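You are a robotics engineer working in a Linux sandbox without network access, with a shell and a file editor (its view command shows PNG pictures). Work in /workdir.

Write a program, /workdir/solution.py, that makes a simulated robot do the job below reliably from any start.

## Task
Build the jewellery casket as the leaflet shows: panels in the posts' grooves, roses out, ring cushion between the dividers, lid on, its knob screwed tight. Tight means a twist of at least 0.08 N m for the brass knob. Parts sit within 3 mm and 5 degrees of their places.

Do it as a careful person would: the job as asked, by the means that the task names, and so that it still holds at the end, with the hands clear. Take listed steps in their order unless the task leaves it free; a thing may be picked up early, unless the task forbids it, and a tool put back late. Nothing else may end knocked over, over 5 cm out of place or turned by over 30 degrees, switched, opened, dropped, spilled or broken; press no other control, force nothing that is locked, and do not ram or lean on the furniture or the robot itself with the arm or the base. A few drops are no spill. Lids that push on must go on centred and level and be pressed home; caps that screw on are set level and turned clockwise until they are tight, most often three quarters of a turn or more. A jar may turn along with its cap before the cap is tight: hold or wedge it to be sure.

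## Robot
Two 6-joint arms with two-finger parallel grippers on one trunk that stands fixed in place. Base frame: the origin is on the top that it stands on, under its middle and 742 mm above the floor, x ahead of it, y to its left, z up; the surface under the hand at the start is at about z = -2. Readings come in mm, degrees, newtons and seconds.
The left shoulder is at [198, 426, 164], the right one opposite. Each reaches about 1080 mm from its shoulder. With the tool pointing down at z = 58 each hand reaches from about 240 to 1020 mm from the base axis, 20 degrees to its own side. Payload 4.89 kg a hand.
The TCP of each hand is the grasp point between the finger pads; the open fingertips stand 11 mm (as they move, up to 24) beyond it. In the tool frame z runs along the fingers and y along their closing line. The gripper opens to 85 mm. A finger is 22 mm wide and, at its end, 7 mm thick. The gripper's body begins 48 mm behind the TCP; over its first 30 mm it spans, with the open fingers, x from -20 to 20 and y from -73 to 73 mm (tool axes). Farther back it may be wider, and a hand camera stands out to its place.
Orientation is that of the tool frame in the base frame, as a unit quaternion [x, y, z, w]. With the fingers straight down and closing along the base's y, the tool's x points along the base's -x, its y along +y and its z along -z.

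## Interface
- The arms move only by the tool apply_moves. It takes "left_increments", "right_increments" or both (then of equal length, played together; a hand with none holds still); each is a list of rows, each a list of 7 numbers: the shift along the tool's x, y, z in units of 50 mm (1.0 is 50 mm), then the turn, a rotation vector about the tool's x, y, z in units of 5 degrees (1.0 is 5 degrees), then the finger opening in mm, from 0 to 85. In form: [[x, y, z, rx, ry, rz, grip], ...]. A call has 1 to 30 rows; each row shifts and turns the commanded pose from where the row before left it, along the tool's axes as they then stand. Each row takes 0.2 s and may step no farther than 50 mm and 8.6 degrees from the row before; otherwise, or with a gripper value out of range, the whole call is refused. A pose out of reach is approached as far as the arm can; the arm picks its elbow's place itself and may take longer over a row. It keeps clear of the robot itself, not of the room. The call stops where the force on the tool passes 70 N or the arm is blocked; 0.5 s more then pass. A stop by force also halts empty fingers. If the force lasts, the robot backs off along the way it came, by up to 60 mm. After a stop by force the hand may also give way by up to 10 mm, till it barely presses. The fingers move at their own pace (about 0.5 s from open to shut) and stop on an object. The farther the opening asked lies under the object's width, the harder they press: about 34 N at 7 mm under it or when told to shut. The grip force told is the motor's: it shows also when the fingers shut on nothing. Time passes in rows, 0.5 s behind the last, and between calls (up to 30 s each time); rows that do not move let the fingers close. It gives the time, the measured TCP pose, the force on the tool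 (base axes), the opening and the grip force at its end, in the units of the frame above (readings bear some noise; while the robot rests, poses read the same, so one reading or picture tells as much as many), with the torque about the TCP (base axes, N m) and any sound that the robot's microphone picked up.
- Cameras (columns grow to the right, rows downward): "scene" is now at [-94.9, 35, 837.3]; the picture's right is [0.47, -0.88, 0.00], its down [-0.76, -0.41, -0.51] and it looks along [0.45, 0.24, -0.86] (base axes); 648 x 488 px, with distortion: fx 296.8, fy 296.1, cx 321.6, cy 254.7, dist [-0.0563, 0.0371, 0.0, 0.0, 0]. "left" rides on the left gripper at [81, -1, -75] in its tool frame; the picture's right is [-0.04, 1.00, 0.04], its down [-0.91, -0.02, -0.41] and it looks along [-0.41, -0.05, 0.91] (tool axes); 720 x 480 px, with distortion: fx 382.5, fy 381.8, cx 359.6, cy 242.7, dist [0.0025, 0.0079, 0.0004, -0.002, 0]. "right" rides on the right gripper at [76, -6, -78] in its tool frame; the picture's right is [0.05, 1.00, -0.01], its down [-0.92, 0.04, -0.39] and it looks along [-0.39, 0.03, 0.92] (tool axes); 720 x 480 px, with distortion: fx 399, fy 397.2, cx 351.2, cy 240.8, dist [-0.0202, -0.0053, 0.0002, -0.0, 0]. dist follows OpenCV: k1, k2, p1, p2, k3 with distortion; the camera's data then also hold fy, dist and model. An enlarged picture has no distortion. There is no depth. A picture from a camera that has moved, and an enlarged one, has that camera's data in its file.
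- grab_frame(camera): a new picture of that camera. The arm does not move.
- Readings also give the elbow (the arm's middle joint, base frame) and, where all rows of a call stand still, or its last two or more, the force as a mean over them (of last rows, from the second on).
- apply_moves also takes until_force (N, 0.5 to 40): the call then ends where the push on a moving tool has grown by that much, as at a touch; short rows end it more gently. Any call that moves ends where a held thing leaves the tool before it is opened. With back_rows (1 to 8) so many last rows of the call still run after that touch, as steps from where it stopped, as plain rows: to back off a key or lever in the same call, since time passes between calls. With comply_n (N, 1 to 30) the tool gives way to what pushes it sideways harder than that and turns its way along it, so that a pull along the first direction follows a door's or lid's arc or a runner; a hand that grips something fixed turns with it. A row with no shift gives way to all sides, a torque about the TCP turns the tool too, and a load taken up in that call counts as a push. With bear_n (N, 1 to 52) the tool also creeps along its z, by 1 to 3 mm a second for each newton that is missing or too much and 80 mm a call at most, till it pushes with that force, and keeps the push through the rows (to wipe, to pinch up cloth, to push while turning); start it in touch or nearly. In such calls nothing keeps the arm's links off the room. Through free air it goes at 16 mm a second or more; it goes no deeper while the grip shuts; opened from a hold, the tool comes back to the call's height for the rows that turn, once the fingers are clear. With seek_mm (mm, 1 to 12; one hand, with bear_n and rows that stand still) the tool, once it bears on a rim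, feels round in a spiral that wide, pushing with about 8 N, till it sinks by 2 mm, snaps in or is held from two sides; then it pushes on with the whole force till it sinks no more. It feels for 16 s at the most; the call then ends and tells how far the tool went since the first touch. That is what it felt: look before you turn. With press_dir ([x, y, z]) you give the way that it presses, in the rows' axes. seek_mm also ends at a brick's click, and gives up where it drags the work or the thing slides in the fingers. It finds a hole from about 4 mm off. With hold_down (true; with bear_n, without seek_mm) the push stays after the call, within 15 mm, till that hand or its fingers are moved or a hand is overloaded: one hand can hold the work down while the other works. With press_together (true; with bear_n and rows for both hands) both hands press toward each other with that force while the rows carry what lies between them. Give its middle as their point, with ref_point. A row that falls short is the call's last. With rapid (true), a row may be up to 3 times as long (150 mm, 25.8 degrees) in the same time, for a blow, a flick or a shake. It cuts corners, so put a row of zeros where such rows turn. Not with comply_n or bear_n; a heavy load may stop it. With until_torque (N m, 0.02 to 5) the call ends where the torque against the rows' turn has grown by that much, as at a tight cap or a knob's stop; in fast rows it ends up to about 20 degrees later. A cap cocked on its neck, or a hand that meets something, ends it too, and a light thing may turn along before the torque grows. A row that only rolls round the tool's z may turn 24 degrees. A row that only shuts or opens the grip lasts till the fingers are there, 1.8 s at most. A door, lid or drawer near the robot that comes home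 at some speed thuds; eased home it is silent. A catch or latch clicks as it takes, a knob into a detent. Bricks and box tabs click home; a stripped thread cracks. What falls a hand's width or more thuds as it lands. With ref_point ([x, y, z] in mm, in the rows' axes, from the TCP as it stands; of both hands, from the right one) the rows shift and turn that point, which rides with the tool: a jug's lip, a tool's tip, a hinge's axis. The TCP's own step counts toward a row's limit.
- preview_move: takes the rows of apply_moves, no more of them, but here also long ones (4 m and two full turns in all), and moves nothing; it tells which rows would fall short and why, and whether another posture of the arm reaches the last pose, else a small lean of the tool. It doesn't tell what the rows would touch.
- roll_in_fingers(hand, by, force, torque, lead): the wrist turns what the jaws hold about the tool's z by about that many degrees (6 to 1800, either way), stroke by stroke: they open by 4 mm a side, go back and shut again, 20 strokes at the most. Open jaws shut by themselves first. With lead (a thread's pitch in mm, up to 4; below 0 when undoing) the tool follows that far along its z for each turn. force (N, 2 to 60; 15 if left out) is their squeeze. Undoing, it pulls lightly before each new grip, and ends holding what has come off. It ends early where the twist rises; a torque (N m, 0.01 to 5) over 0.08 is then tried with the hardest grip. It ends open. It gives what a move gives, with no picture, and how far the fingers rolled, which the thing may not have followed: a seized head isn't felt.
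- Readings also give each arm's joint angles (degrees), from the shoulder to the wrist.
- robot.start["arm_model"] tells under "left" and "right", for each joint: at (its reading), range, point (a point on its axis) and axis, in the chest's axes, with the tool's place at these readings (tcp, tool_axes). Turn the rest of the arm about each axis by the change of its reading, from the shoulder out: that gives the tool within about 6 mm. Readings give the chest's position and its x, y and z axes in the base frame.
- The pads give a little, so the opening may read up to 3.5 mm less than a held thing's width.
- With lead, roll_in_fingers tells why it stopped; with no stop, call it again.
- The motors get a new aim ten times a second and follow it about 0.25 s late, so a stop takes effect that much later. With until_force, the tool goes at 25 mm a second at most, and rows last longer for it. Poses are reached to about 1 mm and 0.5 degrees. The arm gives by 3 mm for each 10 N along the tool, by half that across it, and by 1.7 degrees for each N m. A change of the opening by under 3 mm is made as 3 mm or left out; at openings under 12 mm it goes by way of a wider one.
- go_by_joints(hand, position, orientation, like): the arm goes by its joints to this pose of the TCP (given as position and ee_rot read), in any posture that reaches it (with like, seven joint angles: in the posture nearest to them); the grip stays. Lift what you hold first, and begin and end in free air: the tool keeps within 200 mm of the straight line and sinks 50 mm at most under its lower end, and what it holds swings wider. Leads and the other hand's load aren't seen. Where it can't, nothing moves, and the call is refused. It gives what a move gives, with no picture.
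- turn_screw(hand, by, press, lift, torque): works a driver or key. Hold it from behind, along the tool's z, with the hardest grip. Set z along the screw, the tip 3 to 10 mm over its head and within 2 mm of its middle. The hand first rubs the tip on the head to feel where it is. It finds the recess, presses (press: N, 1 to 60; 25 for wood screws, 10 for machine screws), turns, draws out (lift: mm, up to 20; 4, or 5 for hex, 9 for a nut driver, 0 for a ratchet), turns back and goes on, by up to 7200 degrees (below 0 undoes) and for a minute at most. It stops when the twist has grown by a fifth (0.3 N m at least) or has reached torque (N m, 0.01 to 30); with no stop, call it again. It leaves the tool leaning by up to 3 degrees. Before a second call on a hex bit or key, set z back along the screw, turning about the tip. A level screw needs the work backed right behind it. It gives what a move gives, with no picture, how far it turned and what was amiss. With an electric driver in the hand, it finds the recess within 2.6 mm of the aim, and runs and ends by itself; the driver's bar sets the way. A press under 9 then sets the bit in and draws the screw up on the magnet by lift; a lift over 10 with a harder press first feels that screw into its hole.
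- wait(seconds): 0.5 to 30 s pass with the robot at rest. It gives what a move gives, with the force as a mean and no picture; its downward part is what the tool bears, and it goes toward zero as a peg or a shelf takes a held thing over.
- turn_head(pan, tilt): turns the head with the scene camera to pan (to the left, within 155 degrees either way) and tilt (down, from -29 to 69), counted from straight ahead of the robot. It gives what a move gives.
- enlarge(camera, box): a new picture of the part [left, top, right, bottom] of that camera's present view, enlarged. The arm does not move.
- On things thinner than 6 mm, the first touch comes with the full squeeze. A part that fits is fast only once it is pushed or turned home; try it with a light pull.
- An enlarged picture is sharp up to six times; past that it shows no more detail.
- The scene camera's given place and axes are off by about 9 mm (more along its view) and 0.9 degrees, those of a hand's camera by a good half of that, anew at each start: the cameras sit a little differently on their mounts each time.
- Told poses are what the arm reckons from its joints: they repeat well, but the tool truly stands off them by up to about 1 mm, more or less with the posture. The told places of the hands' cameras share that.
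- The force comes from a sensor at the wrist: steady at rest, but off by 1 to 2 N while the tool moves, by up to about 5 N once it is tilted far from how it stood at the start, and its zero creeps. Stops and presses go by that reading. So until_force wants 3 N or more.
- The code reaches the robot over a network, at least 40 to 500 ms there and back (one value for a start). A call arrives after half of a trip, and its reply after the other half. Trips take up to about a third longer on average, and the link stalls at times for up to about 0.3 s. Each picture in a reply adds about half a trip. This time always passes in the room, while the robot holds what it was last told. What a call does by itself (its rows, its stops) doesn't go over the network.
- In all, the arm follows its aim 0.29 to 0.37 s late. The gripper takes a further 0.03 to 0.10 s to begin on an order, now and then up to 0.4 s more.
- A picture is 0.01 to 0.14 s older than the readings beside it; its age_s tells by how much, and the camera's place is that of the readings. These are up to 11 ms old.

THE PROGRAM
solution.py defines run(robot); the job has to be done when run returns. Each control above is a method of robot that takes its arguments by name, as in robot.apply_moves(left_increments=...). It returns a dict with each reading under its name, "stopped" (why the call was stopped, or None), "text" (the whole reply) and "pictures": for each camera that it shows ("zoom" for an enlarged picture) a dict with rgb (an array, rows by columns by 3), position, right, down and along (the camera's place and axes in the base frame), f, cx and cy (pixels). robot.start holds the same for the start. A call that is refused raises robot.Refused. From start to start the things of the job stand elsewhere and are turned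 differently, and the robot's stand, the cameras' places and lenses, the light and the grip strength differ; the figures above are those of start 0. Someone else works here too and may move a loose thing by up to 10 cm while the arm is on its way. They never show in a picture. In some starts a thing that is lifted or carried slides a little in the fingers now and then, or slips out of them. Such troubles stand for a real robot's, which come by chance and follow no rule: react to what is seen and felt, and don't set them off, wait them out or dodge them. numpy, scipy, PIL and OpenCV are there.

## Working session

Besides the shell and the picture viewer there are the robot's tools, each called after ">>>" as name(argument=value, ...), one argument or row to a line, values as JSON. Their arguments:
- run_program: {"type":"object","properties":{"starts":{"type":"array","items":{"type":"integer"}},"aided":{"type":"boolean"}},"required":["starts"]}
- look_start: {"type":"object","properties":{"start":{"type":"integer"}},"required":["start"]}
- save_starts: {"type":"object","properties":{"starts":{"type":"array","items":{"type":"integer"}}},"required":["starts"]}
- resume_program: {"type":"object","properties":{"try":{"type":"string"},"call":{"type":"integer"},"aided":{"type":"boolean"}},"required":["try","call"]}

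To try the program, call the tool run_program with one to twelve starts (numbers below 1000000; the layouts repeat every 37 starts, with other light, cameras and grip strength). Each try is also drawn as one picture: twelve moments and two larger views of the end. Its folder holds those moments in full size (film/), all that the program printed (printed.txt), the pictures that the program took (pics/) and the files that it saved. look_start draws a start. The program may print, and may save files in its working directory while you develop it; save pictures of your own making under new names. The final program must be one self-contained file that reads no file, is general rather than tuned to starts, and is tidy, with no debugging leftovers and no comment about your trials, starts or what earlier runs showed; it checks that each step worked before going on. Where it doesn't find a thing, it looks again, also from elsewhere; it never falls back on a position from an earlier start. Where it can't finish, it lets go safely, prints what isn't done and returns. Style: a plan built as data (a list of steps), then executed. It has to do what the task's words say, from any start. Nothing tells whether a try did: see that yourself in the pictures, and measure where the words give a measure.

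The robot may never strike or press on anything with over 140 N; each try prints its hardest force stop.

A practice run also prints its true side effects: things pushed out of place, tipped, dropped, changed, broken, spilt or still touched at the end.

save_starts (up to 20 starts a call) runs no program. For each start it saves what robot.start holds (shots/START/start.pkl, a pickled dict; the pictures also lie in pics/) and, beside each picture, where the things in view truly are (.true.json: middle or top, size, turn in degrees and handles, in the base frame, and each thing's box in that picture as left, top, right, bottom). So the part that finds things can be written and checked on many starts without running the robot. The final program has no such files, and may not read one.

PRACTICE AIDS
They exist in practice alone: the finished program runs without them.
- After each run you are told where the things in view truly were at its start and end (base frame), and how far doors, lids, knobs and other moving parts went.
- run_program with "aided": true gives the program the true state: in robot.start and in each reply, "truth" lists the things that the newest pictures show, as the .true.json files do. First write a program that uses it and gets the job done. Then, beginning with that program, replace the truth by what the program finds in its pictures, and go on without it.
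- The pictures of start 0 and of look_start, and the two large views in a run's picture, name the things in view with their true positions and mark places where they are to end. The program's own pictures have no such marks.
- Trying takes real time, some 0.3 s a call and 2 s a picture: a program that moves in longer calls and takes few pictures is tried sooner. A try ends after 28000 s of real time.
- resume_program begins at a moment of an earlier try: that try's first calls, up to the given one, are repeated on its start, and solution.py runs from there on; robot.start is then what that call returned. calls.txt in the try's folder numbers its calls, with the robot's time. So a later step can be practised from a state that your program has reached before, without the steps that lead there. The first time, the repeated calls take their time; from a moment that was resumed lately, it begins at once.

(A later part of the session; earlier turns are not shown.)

```bash
cd /workdir && ls -la . src dev tools runs && wc -l src/* && cat src/10_geometry.py src/20_kit.py
```

```text
.:
total 44
drwxr-xr-x 10 agent agent 4096 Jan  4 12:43 .
drwxr-xr-x 22 root  root  4096 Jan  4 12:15 ..
drwxr-xr-x  2 agent agent 4096 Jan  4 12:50 dev
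drwxr-xr-x  2 agent agent 4096 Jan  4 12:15 pics
drwxr-xr-x  8 agent agent 4096 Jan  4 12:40 runs
drwxr-xr-x 39 agent agent 4096 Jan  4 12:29 shots
-rw-r--r--  1 agent agent 2810 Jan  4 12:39 solution.py
drwxr-xr-x  2 agent agent 4096 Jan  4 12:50 src
drwxr-xr-x  3 agent agent 4096 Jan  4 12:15 start0
drwxr-xr-x  2 agent agent 4096 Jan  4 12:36 tools
drwxr-xr-x  2 agent agent 4096 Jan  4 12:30 view

dev:
total 44
drwxr-xr-x  2 agent agent 4096 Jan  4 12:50 .
drwxr-xr-x 10 agent agent 4096 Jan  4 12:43 ..
-rw-r--r--  1 agent agent 1875 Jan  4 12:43 common.py
-rw-r--r--  1 agent agent 1312 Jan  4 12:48 fit_board.py
-rw-r--r--  1 agent agent 3138 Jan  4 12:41 metro.py
-rw-r--r--  1 agent agent 2044 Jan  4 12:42 metro2.py
-rw-r--r--  1 agent agent 1448 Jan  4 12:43 metro3.py
-rw-r--r--  1 agent agent 1939 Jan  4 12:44 metro4.py
-rw-r--r--  1 agent agent 1542 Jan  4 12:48 t.py
-rw-r--r--  1 agent agent 1161 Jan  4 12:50 t_find.py
-rw-r--r--  1 agent agent 1447 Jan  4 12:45 tones.py

runs:
total 32
drwxr-xr-x  8 agent agent 4096 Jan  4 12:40 .
drwxr-xr-x 10 agent agent 4096 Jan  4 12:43 ..
drwxr-xr-x  4 agent agent 4096 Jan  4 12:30 003_start0
drwxr-xr-x  4 agent agent 4096 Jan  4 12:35 004_start0
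drwxr-xr-x  4 agent agent 4096 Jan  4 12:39 005_start0
drwxr-xr-x  4 agent agent 4096 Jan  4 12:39 005_start26
drwxr-xr-x  4 agent agent 4096 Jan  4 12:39 005_start7
drwxr-xr-x  4 agent agent 4096 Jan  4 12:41 006_start0

src:
total 52
drwxr-xr-x  2 agent agent  4096 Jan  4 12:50 .
drwxr-xr-x 10 agent agent  4096 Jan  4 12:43 ..
-rw-r--r--  1 agent agent  4732 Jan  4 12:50 10_geometry.py
-rw-r--r--  1 agent agent  9308 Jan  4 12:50 20_kit.py
-rw-r--r--  1 agent agent  9782 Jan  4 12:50 30_vision.py
-rw-r--r--  1 agent agent 10106 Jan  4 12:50 40_finding.py

tools:
total 28
drwxr-xr-x  2 agent agent 4096 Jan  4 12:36 .
drwxr-xr-x 10 agent agent 4096 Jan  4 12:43 ..
-rw-r--r--  1 agent agent 1449 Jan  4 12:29 layouts.py
-rw-r--r--  1 agent agent  363 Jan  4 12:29 mont.py
-rw-r--r--  1 agent agent  560 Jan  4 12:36 showlog.py
-rw-r--r--  1 agent agent  357 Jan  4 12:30 tile.py
-rw-r--r--  1 agent agent 1607 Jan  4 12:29 xlib.py
  156 src/10_geometry.py
  217 src/20_kit.py
  200 src/30_vision.py
  209 src/40_finding.py
  782 total
"""Builds the jewellery casket as its leaflet shows.

The hand camera is first calibrated on the lid's inlay. The parts are then found in a survey of
the work board, measured closely by fitting their edges, and put in place one by one under
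force guard. PLAN lists the steps; each is checked by touch and by sight before the next.
Lengths are in mm, angles in degrees, poses are 4 x 4 matrices in the base frame.
"""
import itertools
from dataclasses import dataclass
from functools import cached_property

import cv2
import numpy as np
from scipy import ndimage
from scipy.optimize import least_squares
from scipy.spatial.transform import Rotation

X, Y, Z = np.eye(3)
SQUARE = np.array([[1.0, 1.0], [-1.0, 1.0], [-1.0, -1.0], [1.0, -1.0]])
CUBE = np.array(list(itertools.product((-1.0, 1.0), repeat=3)))


class Trouble(Exception):
    """A step did not go as it should; the step is tried anew after a fresh look."""


# ---------------------------------------------------------------------------- geometry

def shift(x=0.0, y=0.0, z=0.0):
    pose = np.eye(4)
    pose[:3, 3] = x, y, z
    return pose


def turn(axis, degrees=1.0):
    pose = np.eye(4)
    pose[:3, :3] = cv2.Rodrigues(np.radians(np.asarray(axis, float) * degrees))[0]
    return pose


def motion(six):
    """The pose for a shift and a rotation vector."""
    return shift(*six[:3]) @ turn(six[3:6])


def six_of(pose):
    return np.r_[pose[:3, 3], Rotation.from_matrix(pose[:3, :3]).as_rotvec(degrees=True)]


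def frame(origin, z_axis, x_hint):
    """The pose at origin with this z axis, and its x axis as near to x_hint as can be."""
    z_axis = unit(z_axis)
    y_axis = unit(np.cross(z_axis, x_hint))
    pose = shift(*origin)
    pose[:3, :3] = np.column_stack([np.cross(y_axis, z_axis), y_axis, z_axis])
    return pose


def inverse(pose):
    back = np.eye(4)
    back[:3, :3] = pose[:3, :3].T
    back[:3, 3] = -pose[:3, 3] @ pose[:3, :3]
    return back


def carry(pose, points):
    return np.asarray(points, float) @ pose[:3, :3].T + pose[:3, 3]


def length(vectors):
    return np.linalg.norm(vectors, axis=-1)


def unit(vectors):
    vectors = np.asarray(vectors, float)
    return vectors / np.maximum(length(vectors), 1e-9)[..., None]


def dot(a, b):
    return (a * b).sum(-1)


def heading(vector):
    return np.degrees(np.arctan2(vector[1], vector[0]))


def angle_between(a, b):
    return np.degrees(np.arccos(np.clip(dot(unit(a), unit(b)), -1, 1)))


def wrapped(degrees):
    return (degrees + 180) % 360 - 180


def apart(a, b):
    """Distance and angle between two poses."""
    six = six_of(inverse(a) @ b)
    return length(six[:3]), length(six[3:])


def raised(pose, height):
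    return shift(z=height) @ pose


def pointing_down(position, yaw):
    """The tool pose with the fingers straight down and the tool's x at this heading."""
    return shift(*position) @ turn(Z, yaw) @ turn(X, 180)


@dataclass
class Box:
    pose: np.ndarray
    half: np.ndarray

    @staticmethod
    def between(a, b):
        a, b = np.asarray(a, float), np.asarray(b, float)
        return Box(shift(*(a + b) / 2), np.abs(b - a) / 2)

    def moved(self, pose):
        return Box(pose @ self.pose, self.half)

    def grown(self, margin):
        return Box(self.pose, self.half + margin)

    def corners(self):
        return carry(self.pose, CUBE * self.half)

    def skin(self, step):
        """Points spread over the surface."""
        axes = [np.linspace(-1, 1, int(np.ceil(2 * half / step)) + 1) for half in self.half]
        grid = np.stack(np.meshgrid(*axes), -1).reshape(-1, 3)
        return carry(self.pose, grid[np.abs(grid).max(1) > 0.999] * self.half)

    def distance(self, points):
        """Distance of points from the surface, below zero inside."""
        out = np.abs(carry(inverse(self.pose), points)) - self.half
        return length(np.maximum(out, 0)) + np.minimum(out.max(-1), 0)

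    def hides(self, eye, points):
        """Which of the points have this box between them and the eye."""
        back = inverse(self.pose)
        eye = carry(back, eye)
        rays = carry(back, points) - eye
        rays[rays == 0] = 1e-9
        low, high = (-self.half - eye) / rays, (self.half - eye) / rays
        enter, leave = np.minimum(low, high).max(-1), np.maximum(low, high).min(-1)
        return (enter < leave) & (enter < 1) & (leave > 0)


def clearance(points, boxes, enough=15.0):
    """The least distance of the points from the boxes, capped at enough."""
    middle = (points.min(0) + points.max(0)) / 2
    radius = length(points - middle).max()
    near = [box for box in boxes if box.distance(middle) < radius + enough]
    return min([enough] + [box.distance(points).min() for box in near])
# ---------------------------------------------------------------------------- the kit
# The parts' proportions; the kit's true size is measured as one scale factor.
# Each part's frame lies in the middle of its foot, z up as it stands in the casket.

SIZE = {
    "plinth": (199.0, 143.0, 24.0),
    "post": (17.8, 17.8, 61.9),
    "long panel": (148.0, 3.8, 49.6),
    "short panel": (92.7, 3.8, 49.6),
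    "divider": (97.3, 3.8, 34.3),
    "cushion": (36.8, 95.2, 29.7),
    "lid": (190.8, 135.3, 13.9),
    "knob": (23.8, 23.8, 25.7),
}
PANELS = ("long panel", "short panel")
BOARDS = PANELS + ("divider",)
TENON, TENON_LENGTH = 10.2, 12.3
GROOVE, GROOVE_DEPTH = 5.1, 4.4
DECK, DECK_SIZE = 18.3, (192.6, 137.0)
SOCKET, SOCKET_AT = 11.0, (79.6, 51.8)
PAD_EDGES, PAD_HALF_WIDTH = (19.6, 24.3, 70.0), 48.6
LID_PLUG, INLAY, STUD, STUD_LENGTH = 5.9, (169.44, 59.98), 4.8, 7.9
LID_REST = 9.9
KNOB_CAP, KNOB_BAND, KNOB_FOOT = 17.0, (12.0, 22.5), 15.5

# The work board, in the frame in which the plinth lies on it: +y runs toward the leaflet.
BOARD, BOARD_MIDDLE, BOARD_THICKNESS = (675.0, 308.0), (0.0, -39.7), 9.0
FITTINGS = (    # x, y, width, depth, height
    [(x, -144.0, 27.5, 27.5, 13.5) for x in (-77.4, -25.8, 25.8, 77.4)]
    + [(x, -154.2 + 45.75 * slot + side, 11.5, 9.0, 10.0)
       for x in (-260.2, -196.9) for slot in range(6) for side in (-6.8, 6.8)]
    + [(x, 29.0, 8.0, 79.0, LID_REST) for x in (175.0, 274.0)])

ANY, DARKER, PALER = range(3)    # how the picture changes outward across an edge


class Shape:
    """A part as solid boxes and as points along its edges."""

    def __init__(self, scale):
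        self.scale = scale
        self.boxes = []
        self.edges = np.zeros((0, 17))

    def box(self, a, b):
        self.boxes.append(Box.between(np.multiply(a, self.scale), np.multiply(b, self.scale)))

    def edge(self, a, b, face, other, radius, step, change=ANY, outward=None):
        """An edge from a to b between two faces with these normals, rounded by radius."""
        a, b = np.asarray(a, float), np.asarray(b, float)
        span = length(b - a)
        trim = min(radius + 0.8, span / 2) / span
        at = np.linspace(trim, 1 - trim, int(np.ceil(span * (1 - 2 * trim) / step)) + 1)
        outward = other if outward is None else outward
        rest = np.r_[unit(b - a), face, other, outward, radius * self.scale, change]
        rows = [np.r_[(a + (b - a) * t) * self.scale, rest] for t in at]
        self.edges = np.vstack([self.edges, rows])

    def rim(self, corners, z, face, radius, step, change=ANY, flat=False):
        """The edges round a level polygon; what lies left of its run is inside."""
        for a, b in zip(corners, np.roll(corners, -1, 0)):
            side = unit([b[1] - a[1], a[0] - b[0], 0])
            self.edge([*a, z], [*b, z], face, face if flat else side, radius, step, change, side)

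    def prism(self, corners, low, high, radius, step):
        corners = np.asarray(corners, float)
        self.rim(corners, high, Z, radius, step)
        self.rim(corners, low, -Z, radius, step)
        runs = np.roll(corners, -1, 0) - corners
        sides = unit(np.c_[runs[:, 1], -runs[:, 0], np.zeros(len(runs))])
        for corner, before, after in zip(corners, np.roll(sides, 1, 0), sides):
            if np.cross(before, after)[2] > 0:
                self.edge([*corner, low], [*corner, high], before, after, radius, 2 * step)

    def block(self, width, depth, low, high, radius, step):
        self.box((-width / 2, -depth / 2, low), (width / 2, depth / 2, high))
        self.prism(SQUARE * (width / 2, depth / 2), low, high, radius, step)

    def ring(self, diameter, z, upper, lower):
        """A circular edge between two faces whose normals rise by these angles."""
        for degrees in range(0, 360, 10):
            out, along = turn(Z, degrees)[:3, :2].T
            faces = [out * np.cos(rise) + Z * np.sin(rise) for rise in np.radians([upper, lower])]
            point = out * diameter / 2 + Z * z
            self.edge(point - along / 2, point + along / 2, *faces, 0, 1)


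def post_shape(shape):
    """The grooves open toward +x and +y."""
    half, top = SIZE["post"][0] / 2, SIZE["post"][2]
    lip, floor = GROOVE / 2, half - GROOVE_DEPTH
    shape.prism([(-half, -half), (half, -half), (half, -lip), (floor, -lip), (floor, lip),
                 (half, lip), (half, half), (lip, half), (lip, floor), (-lip, floor),
                 (-lip, half), (-half, half)], TENON_LENGTH, top, 0.4, 1.5)
    for a, b in (((-half, -half), (floor, floor)), ((-half, -half), (half, -lip)),
                 ((-half, -half), (-lip, half)), ((lip, lip), (half, half))):
        shape.box((*a, TENON_LENGTH), (*b, top))
    shape.block(TENON, TENON, 0, TENON_LENGTH + 1, 0.8, 1.5)


def plinth_shape(shape):
    width, depth, top = SIZE["plinth"]
    deck = np.divide(DECK_SIZE, 2)
    shape.box((-width / 2, -depth / 2, 0), (width / 2, depth / 2, 5))
    shape.box((*-deck, 0), (*deck, DECK))
    shape.rim(SQUARE * deck, DECK, Z, 0.5, 8)
    for corner in SQUARE:
        shape.rim(corner * SOCKET_AT + SQUARE[::-1] * SOCKET / 2, DECK, Z, 0.4, 2, DARKER)
    inner, near, far = PAD_EDGES
    for a, b in ((-far, -near), (-inner, inner), (near, far)):
        shape.box((a, -PAD_HALF_WIDTH, DECK), (b, PAD_HALF_WIDTH, top))
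        shape.rim(SQUARE * ((b - a) / 2, PAD_HALF_WIDTH) + ((a + b) / 2, 0), top, Z, 1.0, 4, PALER)


def lid_shape(shape):
    width, depth, top = SIZE["lid"]
    shape.block(width, depth, LID_PLUG, top, 2.0, 8)
    plug = np.subtract(SOCKET_AT, 3)
    shape.box((*-plug, 0), (*plug, LID_PLUG))
    shape.box((-STUD / 2, -STUD / 2, top), (STUD / 2, STUD / 2, top + STUD_LENGTH))
    shape.rim(SQUARE * INLAY / 2, top, Z, 0, 2, DARKER, flat=True)


def knob_shape(shape):
    across, _, top = SIZE["knob"]
    for diameter, low, high in ((across, *KNOB_BAND), (KNOB_CAP, KNOB_BAND[1], top),
                                (KNOB_FOOT, 0, KNOB_BAND[0])):
        for x, y in np.multiply(((0.46, 0.19), (0.35, 0.35), (0.19, 0.46)), diameter):
            shape.box((-x, -y, low), (x, y, high))
    shape.ring(KNOB_CAP, top, 90, 45)
    shape.ring(across, KNOB_BAND[1], 45, 0)
    shape.ring(across, KNOB_BAND[0], 0, -60)
    shape.ring(KNOB_FOOT, 0, 0, -90)


def shape_of(kind, scale):
    shape = Shape(scale)
    special = {"post": post_shape, "plinth": plinth_shape, "lid": lid_shape, "knob": knob_shape}
    if kind in special:
        special[kind](shape)
    else:
        width, depth, top = SIZE[kind]
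        shape.block(width, depth, 0, top, 4.0 if kind == "cushion" else 0.4, 3)
    return shape


def seats_of(kind, scale):
    """The places of a kind of part on the plinth, each as the list of poses that are right for it.

    A panel's roses face its +y."""
    x, y = np.multiply(SOCKET_AT, scale)
    deck, walls = DECK * scale, (DECK + SIZE["post"][2] - TENON_LENGTH) * scale
    if kind == "post":
        return [[shift(i * x, j * y, deck - TENON_LENGTH * scale) @ turn(Z, 180 + 90 * n)]
                for n, (i, j) in enumerate(SQUARE)]
    if kind == "long panel":
        return [[turn(Z, yaw) @ shift(0, y, deck)] for yaw in (0, 180)]
    if kind == "short panel":
        return [[turn(Z, yaw) @ shift(0, x, deck)] for yaw in (90, 270)]
    slot = (PAD_EDGES[0] + PAD_EDGES[1]) / 2 * scale
    spots = {"divider": [shift(-slot, 0, deck) @ turn(Z, 90), shift(slot, 0, deck) @ turn(Z, 90)],
             "cushion": [shift(z=SIZE["plinth"][2] * scale)],
             "lid": [shift(z=walls - LID_PLUG * scale)],
             "knob": [shift(z=walls + (SIZE["lid"][2] - LID_PLUG) * scale)]}[kind]
    return [[spot @ turn(Z, yaw) for yaw in range(0, 360, 30 if kind == "knob" else 180)]
            for spot in spots]


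@dataclass(eq=False)
class Part:
    kind: str
    shape: Shape
    pose: np.ndarray

    @property
    def size(self):
        return np.multiply(SIZE[self.kind], self.shape.scale)

    @property
    def middle(self):
        return carry(self.pose, Z * self.size[2] / 2)

    @property
    def top(self):
        return carry(self.pose, Z * self.size[2])

    @property
    def tilt(self):
        return angle_between(self.pose[:3, 2], Z)

    def at(self, pose):
        return Part(self.kind, self.shape, pose)

    def boxes(self):
        return [box.moved(self.pose) for box in self.shape.boxes]

    def hull(self):
        return Box(self.pose @ shift(z=self.size[2] / 2), self.size / 2)


# ---------------------------------------------------------------------------- the gripper

def tip_reach(opening):
    """How far the fingertips stand beyond the TCP: the fingers swing on 57 mm links."""
    return np.sqrt(57.0 ** 2 - (opening / 2 - 5.5) ** 2) - 33.0


def finger_boxes(opening):
    tip, gap = tip_reach(opening), opening / 2
    pieces = ((11, 0, 7, 0, 38), (8, 7, 13.5, 6, 45), (15, 0, 20, 36, 60), (19, 3, 38, 47, 75))
    return [Box.between((-half, side * (gap + inner), tip - start), (half, side * (gap + outer), tip - end))
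            for half, inner, outer, start, end in pieces for side in (-1, 1)]


HAND_BOXES = [Box.between((-20, -73, -78), (20, 73, -48)),      # links
              Box.between((-45, -55, -290), (45, 55, -75)),     # body and wrist
              Box.between((45, -35, -115), (108, 35, -62))]     # camera
```

```bash
cd /workdir && cat src/30_vision.py
```

```text
# ---------------------------------------------------------------------------- pictures

class View:
    """A hand camera's picture, with the hand's pose and opening at that moment."""

    def __init__(self, picture, lens, opening):
        self.lens, self.opening = lens, opening
        self.rgb = np.asarray(picture["rgb"])
        self.size = np.array(self.rgb.shape[1::-1])
        self.told = frame(picture["position"], picture["along"], picture["right"])
        self.focal = np.array([picture["f"], picture.get("fy") or picture["f"]], float)
        self.centre = np.array([picture["cx"], picture["cy"]], float)
        self.dist = np.array(picture.get("dist", np.zeros(5)), float)
        self.matrix = np.array([[self.focal[0], 0, self.centre[0]],
                                [0, self.focal[1], self.centre[1]], [0, 0, 1]])

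    @property
    def pose(self):
        return self.told @ self.lens.correction

    @property
    def eye(self):
        return self.pose[:3, 3]

    @property
    def tool(self):
        return self.told @ inverse(self.lens.mount)

    def fingers(self):
        return [box.moved(self.tool) for box in finger_boxes(self.opening)]

    def project(self, points, pose=None):
        local = carry(inverse(self.pose if pose is None else pose), points)
        depth = np.maximum(local[..., 2], 1.0)
        x, y = np.clip(local[..., 0] / depth, -9, 9), np.clip(local[..., 1] / depth, -9, 9)
        k1, k2, p1, p2, k3 = self.dist
        r2 = np.minimum(x * x + y * y, 2.2)
        gain = 1 + r2 * (k1 + r2 * (k2 + r2 * k3))
        bent = [x * gain + 2 * p1 * x * y + p2 * (r2 + 2 * x * x),
                y * gain + 2 * p2 * x * y + p1 * (r2 + 2 * y * y)]
        return np.stack(bent, -1) * self.focal + self.centre

    def on_level(self, pixels, z):
        """Where the rays through these pixels meet the level plane at z."""
        pixels = np.asarray(pixels, float).reshape(-1, 1, 2)
        flat = cv2.undistortPoints(pixels, self.matrix, self.dist)[:, 0]
        rays = np.c_[flat, np.ones(len(flat))] @ self.pose[:3, :3].T
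        return self.eye + rays * (z - self.eye[2]) / rays[:, 2:]

    def frames(self, points, border=4):
        pixels = self.project(points)
        return ((pixels > border) & (pixels < self.size - 1 - border)).all(-1)

    def shows(self, points, boxes=()):
        """Which points are in the picture and hidden neither by the fingers nor by the boxes."""
        seen, eye = self.frames(points), self.eye
        for box in [finger.grown(np.array([1.0, 0.3, 1.0])) for finger in self.fingers()] + list(boxes):
            if seen.any():
                seen[seen] = ~box.hides(eye, points[seen])
        return seen

    def colours(self, points):
        """The picture's colours at an array of points."""
        pixels = self.project(points).astype(np.float32)
        rows = pixels.reshape(len(pixels), -1, 2)
        found = cv2.remap(self.rgb, rows, None, cv2.INTER_LINEAR, borderMode=cv2.BORDER_REPLICATE)
        return found.reshape(*pixels.shape[:-1], 3).astype(np.float32)

    def covered(self, boxes):
        """The mask of the pixels that these boxes cover."""
        mask = np.zeros(self.rgb.shape[:2], np.uint8)
        for box in boxes:
            cv2.fillConvexPoly(mask, cv2.convexHull(np.round(self.project(box.corners())).astype(np.int32)), 1)
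        return mask > 0

    @cached_property
    def tones(self):
        """The picture's tones, counted from those of the blue work board."""
        tones = tones_of(cv2.GaussianBlur(self.rgb.astype(np.float32), (0, 0), 0.8))
        some = tones[::4, ::4].reshape(-1, 3)
        bluest = np.argsort(some[:, 1] - some[:, 2])[len(some) // 40:len(some) // 14]
        return tones - np.median(some[bluest], 0)


def tones_of(rgb):
    """Brightness, redness and blueness, as logarithms: shade changes only the first."""
    red, green, blue = np.moveaxis(np.log(rgb + 10.0), -1, 0)
    return np.stack([(red + green + blue) / 3, red - green, blue - green], -1)


@dataclass
class Lens:
    """Where a hand camera is told to sit on the tool, and how it truly stands off that."""
    mount: np.ndarray
    correction: np.ndarray


# ---------------------------------------------------------------------------- edge fitting

def outline(part, view, others):
    """The part's edge points that the view shows, with the direction along and across each."""
    edges, rotation = part.shape.edges, part.pose[:3, :3].T
    points = carry(part.pose, edges[:, :3])
    along, face, other, outward = (edges[:, i:i + 3] @ rotation for i in (3, 6, 9, 12))
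    radius, change = edges[:, 15:16], edges[:, 16]
    sight = unit(view.eye - points)
    across = unit(np.cross(along, sight))
    front, other_front = dot(face, sight) > 0, dot(other, sight) > 0
    crease = (front & other_front)[:, None]
    across *= np.where(dot(across, np.where(crease, outward, face + other)) < 0, -1, 1)[:, None]
    keep = (front | other_front) & (np.abs(dot(along, sight)) < 0.97)
    keep &= ~crease[:, 0] | (radius[:, 0] < 0.9)
    blockers = [box.grown(-0.1) for box in part.boxes()] + list(others)
    keep[keep] = view.shows((points + 0.5 * sight)[keep], blockers)
    points = points + radius * (np.where(crease, unit(face + other), across) - face - other)
    return points[keep], along[keep], across[keep], change[keep]


class Profiles:
    """How sharply one picture changes on short lines across a part's expected edges."""

    def __init__(self, part, view, others, reach):
        self.points, along, self.across, change = outline(part, view, others)
        self.count = len(self.points)
        if not self.count:
            return
        self.pixel = np.median((self.points - view.eye) @ view.pose[:3, 2]) / view.focal[0]
        self.step = max(self.pixel / 2, 0.06)
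        steps = int(np.ceil(reach / self.step)) + 6
        self.offsets = np.arange(-steps, steps + 1) * self.step
        lines = self.points[:, None] + self.across[:, None] * self.offsets[:, None]
        spread = np.linspace(-1, 1, 5)[:, None] * max(0.7, 1.5 * self.pixel)
        tones = tones_of(view.colours(lines[:, :, None] + along[:, None, None] * spread).mean(2))
        slope = ndimage.gaussian_filter1d(tones, 1.5, axis=1, order=1) * 6
        self.strength = np.select([change[:, None] == DARKER, change[:, None] == PALER],
                                  [-slope[..., 0], -slope[..., 0] - 1.5 * slope[..., 2]],
                                  length(slope * (1.0, 1.6, 1.0)))

    def peaks(self, expected, window):
        """The offset and strength of the best edge near the expected offset on each line."""
        s = self.strength
        crest = (s[:, 1:-1] >= s[:, :-2]) & (s[:, 1:-1] > s[:, 2:]) & (s[:, 1:-1] > 0.06)
        nearness = np.exp(-0.5 * ((self.offsets[1:-1] - expected[:, None]) / max(window, self.pixel)) ** 2)
        best = (crest * np.minimum(s[:, 1:-1], 0.7) * nearness).argmax(1)
        rows = np.arange(self.count)
        before, peak, after = s[rows, best], s[rows, best + 1], s[rows, best + 2]
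        between = np.clip((before - after) / (2 * (before - 2 * peak + after) - 1e-9), -0.5, 0.5)
        return self.offsets[best + 1] + between * self.step, peak * crest[rows, best]

    def expected(self, change):
        return dot(carry(change, self.points) - self.points, self.across)

    def agreement(self, change):
        """For each line, how clear an edge lies just where the moved part would have it: 0 to 1."""
        expected = self.expected(change)
        found, strength = self.peaks(expected, 0.4)
        miss = (found - expected) / max(0.3, 0.7 * self.pixel)
        return np.clip(strength / 0.2, 0, 1) * np.exp(-0.5 * miss ** 2)


@dataclass
class Fit:
    pose: np.ndarray
    score: float      # the share of the expected edges that the pictures bear out
    count: int        # how many edge points were in view


def fit_edges(part, views, others, slack, windows=(1.5, 0.8, 0.4), anchor=None):
    """Moves the part's pose till its edges lie on those in the views.

    slack tells how far the pose may be off the anchor, as six_of does, about the part's middle."""
    to_middle = shift(z=part.size[2] / 2)
    anchor = (part.pose if anchor is None else anchor) @ to_middle
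    stiffness = np.diag(1 / np.square(slack))
    lines, change = [], np.eye(4)
    for window in windows:
        part = part.at(change @ part.pose)
        lines = [Profiles(part, view, others, 2 * window) for view in views]
        lines = [line for line in lines if line.count]
        if not lines:
            return Fit(part.pose, 0.0, 0)
        start = middle = part.pose @ to_middle
        change = np.eye(4)
        for narrowing in (1.0, 1.0, 0.7, 0.5, 0.4):
            normal, pull = stiffness.copy(), -stiffness @ six_of(inverse(anchor) @ middle)
            for line in lines:
                expected = line.expected(change)
                found, strength = line.peaks(expected, window * max(narrowing, 0.7))
                noise = np.hypot(0.1, 0.4 * line.pixel)
                miss = found - expected
                weight = np.clip(strength / 0.4, 0, 1) ** 2 / (4 * noise ** 2)
                weight /= (1 + (miss / max(window * narrowing, 2 * noise)) ** 2) ** 2
                across = line.across @ middle[:3, :3]
                rows = np.c_[across, np.radians(np.cross(carry(inverse(start), line.points), across))]
                normal += rows.T @ (rows * weight[:, None])
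                pull += rows.T @ (miss * weight)
            middle = middle @ motion(np.linalg.solve(normal, pull))
            change = middle @ inverse(start)
    agreement = np.concatenate([line.agreement(change) for line in lines])
    return Fit(change @ part.pose, float(agreement.mean()), len(agreement))
```

```bash
cd /workdir && cat src/40_finding.py; cat dev/common.py; cat dev/t_find.py; cat tools/xlib.py
```

```text
# ---------------------------------------------------------------------------- finding things

UPRIGHT = (4, 4, 1.5, 0.3, 0.3, 8)    # slack of a part that stands on the board
ANY_WAY = (4, 4, 4, 8, 8, 8)


def ramp(values, low, high):
    return np.clip((values - low) / (high - low), 0, 1)


def reddish(view):
    return ramp(view.tones[..., 1], 0.14, 0.34)


def deep_red(view):
    return ramp(view.tones[..., 1], 0.28, 0.44)


def pink(view):
    return deep_red(view) * ramp(view.tones[..., 2], -0.22, -0.1)


def brassy(view):
    return ramp(view.tones[..., 1], 0.08, 0.18) * ramp(view.tones[..., 2], -0.42, -0.58)


class Chart:
    """A level grid onto which pictures are laid, so that what lies at its height comes out sharp."""

    def __init__(self, pose, size, cell=1.0):
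        self.cell = cell
        self.cells = tuple(int(side / cell) for side in size)
        self.pose = pose @ shift(-size[0] / 2, -size[1] / 2)

    def lay(self, view, image, z):
        """Lays an image that is rid of distortion onto the grid at height z."""
        plane = (inverse(view.pose) @ self.pose @ shift(z=z))[:3, [0, 1, 3]] * (self.cell, self.cell, 1)
        return cv2.warpPerspective(image, view.matrix @ plane, self.cells,
                                   flags=cv2.INTER_LINEAR | cv2.WARP_INVERSE_MAP)

    def cut(self, views, colour, z, known=()):
        """How much of a colour the views agree on at height z, leaving out the known boxes."""
        total = 0
        for view in views:
            free = 1.0 - view.covered([box.grown(1.0) for box in view.fingers() + list(known)])
            image = np.dstack([colour(view) * free, free]).astype(np.float32)
            total = total + self.lay(view, cv2.undistort(image, view.matrix, view.dist), z)
        return total[..., 0] / np.maximum(total[..., 1], min(len(views), 1.5))

    def spot(self, column, row, yaw=0.0):
        return self.pose @ shift(column * self.cell, row * self.cell) @ turn(Z, yaw)

    def matches(self, field, size, border, yaws, most=8):
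        """The best places of a rectangle that is high in the field, with a low border."""
        radius = int((length(np.divide(size, 2) + border) + 1) / self.cell)
        x, y = np.meshgrid(*[np.arange(-radius, radius + 1) * self.cell] * 2)
        best, best_yaw = np.full(field.shape, -9.0), np.zeros(field.shape)
        for yaw in yaws:
            c, s = turn(Z, yaw)[:2, 0]
            outside = np.maximum(np.abs(c * x + s * y) - size[0] / 2, np.abs(c * y - s * x) - size[1] / 2)
            inner = ramp(outside, self.cell / 2, -self.cell / 2)
            ring = ramp(outside - border, self.cell / 2, -self.cell / 2) - inner
            kernel = (inner / inner.sum() - ring / ring.sum()).astype(np.float32)
            score = cv2.filter2D(field, -1, kernel, borderType=cv2.BORDER_CONSTANT)
            best_yaw[score > best] = yaw
            best = np.maximum(best, score)
        found = []
        for _ in range(most):
            row, column = np.unravel_index(best.argmax(), best.shape)
            found.append((best[row, column], self.spot(column, row, best_yaw[row, column])))
            cv2.circle(best, (int(column), int(row)), int(12 / self.cell), -9.0, -1)
        return found


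def find_lid(chart, views, scale, yaws=range(0, 180, 3), known=()):
    """The lid's pose, by its pale inlay in red wood, or None. The chart lies at the lid's foot."""
    field = chart.cut(views, deep_red, SIZE["lid"][2] * scale, known)
    score, pose = chart.matches(-field, np.multiply(INLAY, scale), 9, yaws, 1)[0]
    log("lid match", score)  #DEV
    return pose if score > 0.4 else None


def find_plinth(chart, views, scale):
    """The plinth's pose, by its pink lining, or None. The chart lies at the plinth's foot."""
    field = chart.cut(views, pink, SIZE["plinth"][2] * scale)
    size = np.multiply((PAD_EDGES[2], PAD_HALF_WIDTH), 2 * scale)
    score, pose = chart.matches(field, size, 15, range(0, 180, 2), 1)[0]
    log("plinth match", score)  #DEV
    return pose if score > 0.45 else None


def top_colour(part, views, colour):
    """How much of the colour the views show on the part's top, in its poorest fifth."""
    size = part.size
    long_side = (X, Y)[int(size[1] > size[0])] * size * (0.5 if part.kind in ("post", "knob") else 0.95)
    points = carry(part.pose, np.linspace(-0.5, 0.5, 25)[:, None] * long_side + Z * (size[2] - 0.5))
    total, count = np.zeros(25), np.zeros(25)
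    for view in views:
        seen = view.shows(points)
        columns, rows = np.round(view.project(points[seen])).astype(int).T
        total[seen] += colour(view)[rows, columns]
        count += seen
    return (total / np.maximum(count, 1)).reshape(5, 5).mean(1).min()


def rose_side(part, views, others):
    """Above zero if the panel's +y face is the pale one with the roses, and not the pink lining."""
    size, paleness = part.size, []
    x, z = np.meshgrid(np.linspace(-0.42, 0.42, 24) * size[0], np.linspace(0.1, 0.9, 9) * size[2])
    for side in (1, -1):
        points = carry(part.pose, np.c_[x.ravel(), np.full(x.size, side * (size[1] / 2 + 0.2)), z.ravel()])
        pale = []
        for view in views:
            facing = unit(view.eye - points) @ part.pose[:3, 1] * side > 0.2
            columns, rows = np.round(view.project(points[facing & view.shows(points, others)])).astype(int).T
            tones = view.tones[rows, columns]
            pale += list(tones @ (0.3, -1.0, -1.0))
        paleness.append(np.percentile(pale, 60) if len(pale) > 10 else -0.15)
    log("rose", np.round(paleness, 2))  #DEV
    return paleness[0] - paleness[1]


def fit_any_turn(part, views, others, slack, windows=(2.0, 1.0, 0.5)):
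    """Like fit_edges, but tries a post's grooves on all four sides."""
    fit = fit_edges(part, views, others, slack, windows)
    if part.kind != "post":
        return fit
    turned = [part.at(fit.pose @ turn(Z, yaw)) for yaw in (0, 90, 180, 270)]
    fits = [fit_edges(each, views, others, slack, windows[-2:]) for each in turned]
    log("grooves", [round(fit.score, 2) for fit in fits])  #DEV
    return max(fits, key=lambda fit: fit.score)


def find_standing(chart, views, model, count, known):
    """Up to count parts like the model that stand upright on the chart."""
    kind, size = model.kind, model.size
    colour = brassy if kind == "knob" else reddish
    yaws = {"post": range(0, 90, 6), "knob": [0]}.get(kind, range(0, 180, 2))
    field = chart.cut(views, colour, size[2] - (3.5 if kind in ("cushion", "knob") else 1.0), known)
    found = []
    for score, pose in chart.matches(field, size[:2] * (0.85 if kind == "knob" else 1), 4, yaws, count + 4):
        part = model.at(pose)
        if score < 0.15 or len(found) == count:
            break
        if any(other.hull().distance(part.middle) < 6 for other in found):
            continue
        others = list(known) + [box for other in found for box in other.boxes()]
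        fit = fit_any_turn(part, views, others, UPRIGHT)
        part.pose = fit.pose
        cover = top_colour(part, views, colour)
        log("standing", kind, "match %.2f fit %.2f cover %.2f" % (score, fit.score, cover), P(part.pose))  #DEV
        if fit.score > 0.27 and cover > 0.75:
            found.append(part)
    return found


class Leftovers:
    """What the views show of the kit beyond the known boxes: parts that lie or lean."""

    def __init__(self, views, known):
        self.views, self.evidence = views, []
        for view in views:
            redness = view.tones[..., 1]
            evidence = ramp(redness, 0.1, 0.2) - ramp(redness, 0.12, 0.05)
            evidence[view.covered([box.grown(0.8) for box in view.fingers() + list(known)])] = 0
            self.evidence.append(np.cumsum(np.pad(evidence, ((0, 0), (1, 0))), axis=1))

    def under(self, box):
        """The evidence that the box covers, in square mm a view: red counts for it, blue against."""
        total, corners = [], box.corners()
        for view, sums in zip(self.views, self.evidence):
            pixels = view.project(corners)
            if (pixels < 0).any() or (pixels > view.size - 1).any():
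                continue
            ring = cv2.convexHull(pixels.astype(np.float32))[:, 0]
            runs = np.roll(ring, -1, 0) - ring
            along = ring[:, None] + runs[:, None] * ((np.arange(24, dtype=np.float32) + 0.5) / 24)[:, None]
            area = cv2.remap(sums, along + np.float32([0.5, 0]), None, cv2.INTER_LINEAR).mean(1) @ runs[:, 1]
            total.append(area * ((box.pose[:3, 3] - view.eye) @ view.pose[:3, 2] / view.focal[0]) ** 2)
        return np.mean(total) if total else 0.0


# ---------------------------------------------------------------------------- calibration

def edge_sightings(part, view):
    """Edge points of a fitted part, in its own frame, with their pixels and the normals there."""
    lines = Profiles(part, view, (), 1.0)
    offsets, strength = lines.peaks(np.zeros(lines.count), 0.5)
    clear = (strength > 0.2) & (np.abs(offsets) < max(0.5, lines.pixel))
    points, across = lines.points[clear], lines.across[clear]
    return (carry(inverse(part.pose), points) / part.shape.scale,
            view.project(points + across * offsets[clear, None]),
            unit(view.project(points + across) - view.project(points)))


def calibrate(lid, sightings):
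    """The camera's correction, the lid's pose and the kit's scale that best explain the
    sightings (view, points, pixels, normals), and each view's error in pixels."""
    def misses(x):
        pose = lid.pose @ motion(x[6:12])
        return [dot(view.project(carry(pose, points * x[12]), view.told @ motion(x[:6])) - pixels, normals)
                for view, points, pixels, normals in sightings]

    def residuals(x):
        return np.concatenate(misses(x) + [x[:3] / 6, x[3:6] / 0.6])

    x = least_squares(residuals, np.r_[np.zeros(12), lid.shape.scale], loss="soft_l1", x_scale="jac").x
    errors = np.array([np.sqrt(np.mean(miss ** 2)) for miss in misses(x)])
    return motion(x[:6]), lid.pose @ motion(x[6:12]), x[12], errors
import sys,glob,pickle,types,json,time
sys.path.insert(0,'/workdir/dev')
import numpy as np,cv2
np.set_printoptions(suppress=True,precision=2,linewidth=170)
S=types.ModuleType('sol');sys.modules['sol']=S
for f in sorted(glob.glob('/workdir/src/[0-9]*.py')): exec(compile(open(f).read(),f,'exec'),S.__dict__)
def draw(view,parts,others=(),crop=None,zoom=1,fing=False,gamma=.8):
    im=(255*(view.rgb[:,:,::-1]/255.)**gamma).astype(np.uint8)
    o=np.zeros(2)
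    if crop is not None:
        px=view.project(np.vstack([p.hull().corners() for p in parts]));c=(px.min(0)+px.max(0))/2;h=max((px.max(0)-px.min(0)).max()/2*1.25,20)
        zoom=crop/(2*h);o=c-h;im=cv2.warpAffine(im,np.array([[zoom,0,-o[0]*zoom],[0,zoom,-o[1]*zoom]]),(crop,crop),flags=cv2.INTER_CUBIC)
    else: im=cv2.warpAffine(im,np.array([[zoom,0,0],[0,zoom,0.]]),(int(720*zoom),int(480*zoom)),flags=cv2.INTER_CUBIC)
    for p in parts:
        oth=list(others)+[b for q in parts if q is not p for b in q.boxes()]
        pts=S.outline(p,view,oth)[0]
        for q in (view.project(pts)-o)*zoom: cv2.circle(im,tuple(np.round(q*16).astype(int).tolist()),8,(0,255,0),-1,cv2.LINE_AA,4)
    if fing:
        for b in view.fingers(): cv2.polylines(im,[cv2.convexHull(np.round((view.project(b.corners())-o)*zoom).astype(np.int32))],True,(0,255,255),1)
    return im
def tile(ims,n,out='/workdir/view/a.png'):
    h=max(i.shape[0] for i in ims);w=max(i.shape[1] for i in ims)
    ims=[np.pad(i if i.ndim==3 else np.dstack([i]*3),((0,h-i.shape[0]),(0,w-i.shape[1]),(0,0))) for i in ims]
    while len(ims)%n: ims.append(ims[0]*0)
    cv2.imwrite(out,np.vstack([np.hstack(ims[i:i+n]) for i in range(0,len(ims),n)]))
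NAMES={'corner post':'post','long rose panel':'long panel','short rose panel':'short panel','divider':'divider','ring cushion':'cushion','casket lid':'lid','brass knob':'knob','casket plinth':'plinth'}
from metro3 import *
S.log=print;S.P=lambda T:(T[:3,3].round(1),round(S.heading(T[:3,0]),1),round(S.angle_between(T[:3,2],S.Z),1))
for s in (0,7,26):
    V,parts,k=data[s];print('==',s)
    over=V[0][1];c=over.lens.correction;over.lens.correction=np.eye(4);t=time.time()
    ch=S.Chart(S.shift(*over.eye[:2],8),(900,900),3.0)
    print(S.P(S.find_plinth(ch,[over],.96)),S.P(S.find_lid(ch,[over],.96)),time.time()-t);over.lens.correction=c
    if s: over.lens.correction=c@S.motion([.6,0,.7,.03,-.12,-.5])
    views=[v for t,v in V if t=='survey']
    kn=[p for p in parts if p.kind in('plinth','lid')];pl=[p for p in kn if p.kind=='plinth'][0]
    ch=S.Chart(pl.pose@S.shift(0,-40*k),(780,420));S.log=lambda *a:(print(*a) if a[0]!='grooves' else 0)
    for kind,n in (('post',4),('long panel',2),('short panel',2),('divider',2),('cushion',1),('knob',1)):
        t=time.time();f=S.find_standing(ch,views,S.Part(kind,S.shape_of(kind,k),None),n+1,[b for p in kn for b in p.boxes()]);kn+=f
        print('  ',kind,len(f),'%.1fs'%(time.time()-t))
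    for p in kn:
        if p.kind in S.PANELS: S.rose_side(p,views,[b for q in kn if q is not p for b in q.boxes()])
import numpy as np, pickle, time
from scipy.spatial.transform import Rotation as Rot
def down(yaw):
    a=np.radians(yaw); return np.array([[np.cos(a),np.sin(a),0],[np.sin(a),-np.cos(a),0],[0,0,-1]]).T
class Arm:
    def __init__(s,robot,side):
        s.r=robot; s.side=side; s.upd(robot.start); s.cp=s.p.copy(); s.cR=s.R.copy(); s.grip=min(85,s.w)
    def upd(s,d):
        s.d=d; s.p=np.array(d[s.side+'_position'],float); s.R=Rot.from_quat(d[s.side+'_ee_rot']).as_matrix(); s.w=d[s.side+'_gripper_width']; s.f=np.array(d[s.side+'_ft_force'])
    def rows(s,p,R,grip,step=40,turn=8):
        dp=np.array(p,float)-s.p; rv=Rot.from_matrix(s.R.T@R).as_rotvec()
        n=int(max(1,np.ceil(np.linalg.norm(dp)/step),np.ceil(np.degrees(np.linalg.norm(rv))/turn)))
        out=[];Rc=s.R.copy()
        for i in range(n):
            out.append(list(Rc.T@dp/n/50)+list(np.degrees(rv)/n/5)+[grip]); Rc=Rc@Rot.from_rotvec(rv/n).as_matrix()
        return [[float(v) for v in r] for r in out]
    def go(s,p,R=None,grip=None,step=40,turn=8,**kw):
        R=s.R if R is None else R
        if grip is not None: s.grip=grip
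        rows=s.rows(p,R,s.grip,step,turn)
        for i in range(0,len(rows),30):
            t=time.time()
            d=s.r.apply_moves(**{s.side+'_increments':rows[i:i+30]},**kw); s.upd(d)
            print('go',s.side,np.round(p,1),'->',s.p,'rot err',np.round(np.degrees(Rot.from_matrix(s.R.T@R).as_rotvec()),2),'F',s.f,'w',s.w,d['stopped'],d[s.side+'_joint angles'],'t',d['time'],'real %.1f'%(time.time()-t),list(d.get('pictures',{})))
            if d['stopped']: break
        return d
```

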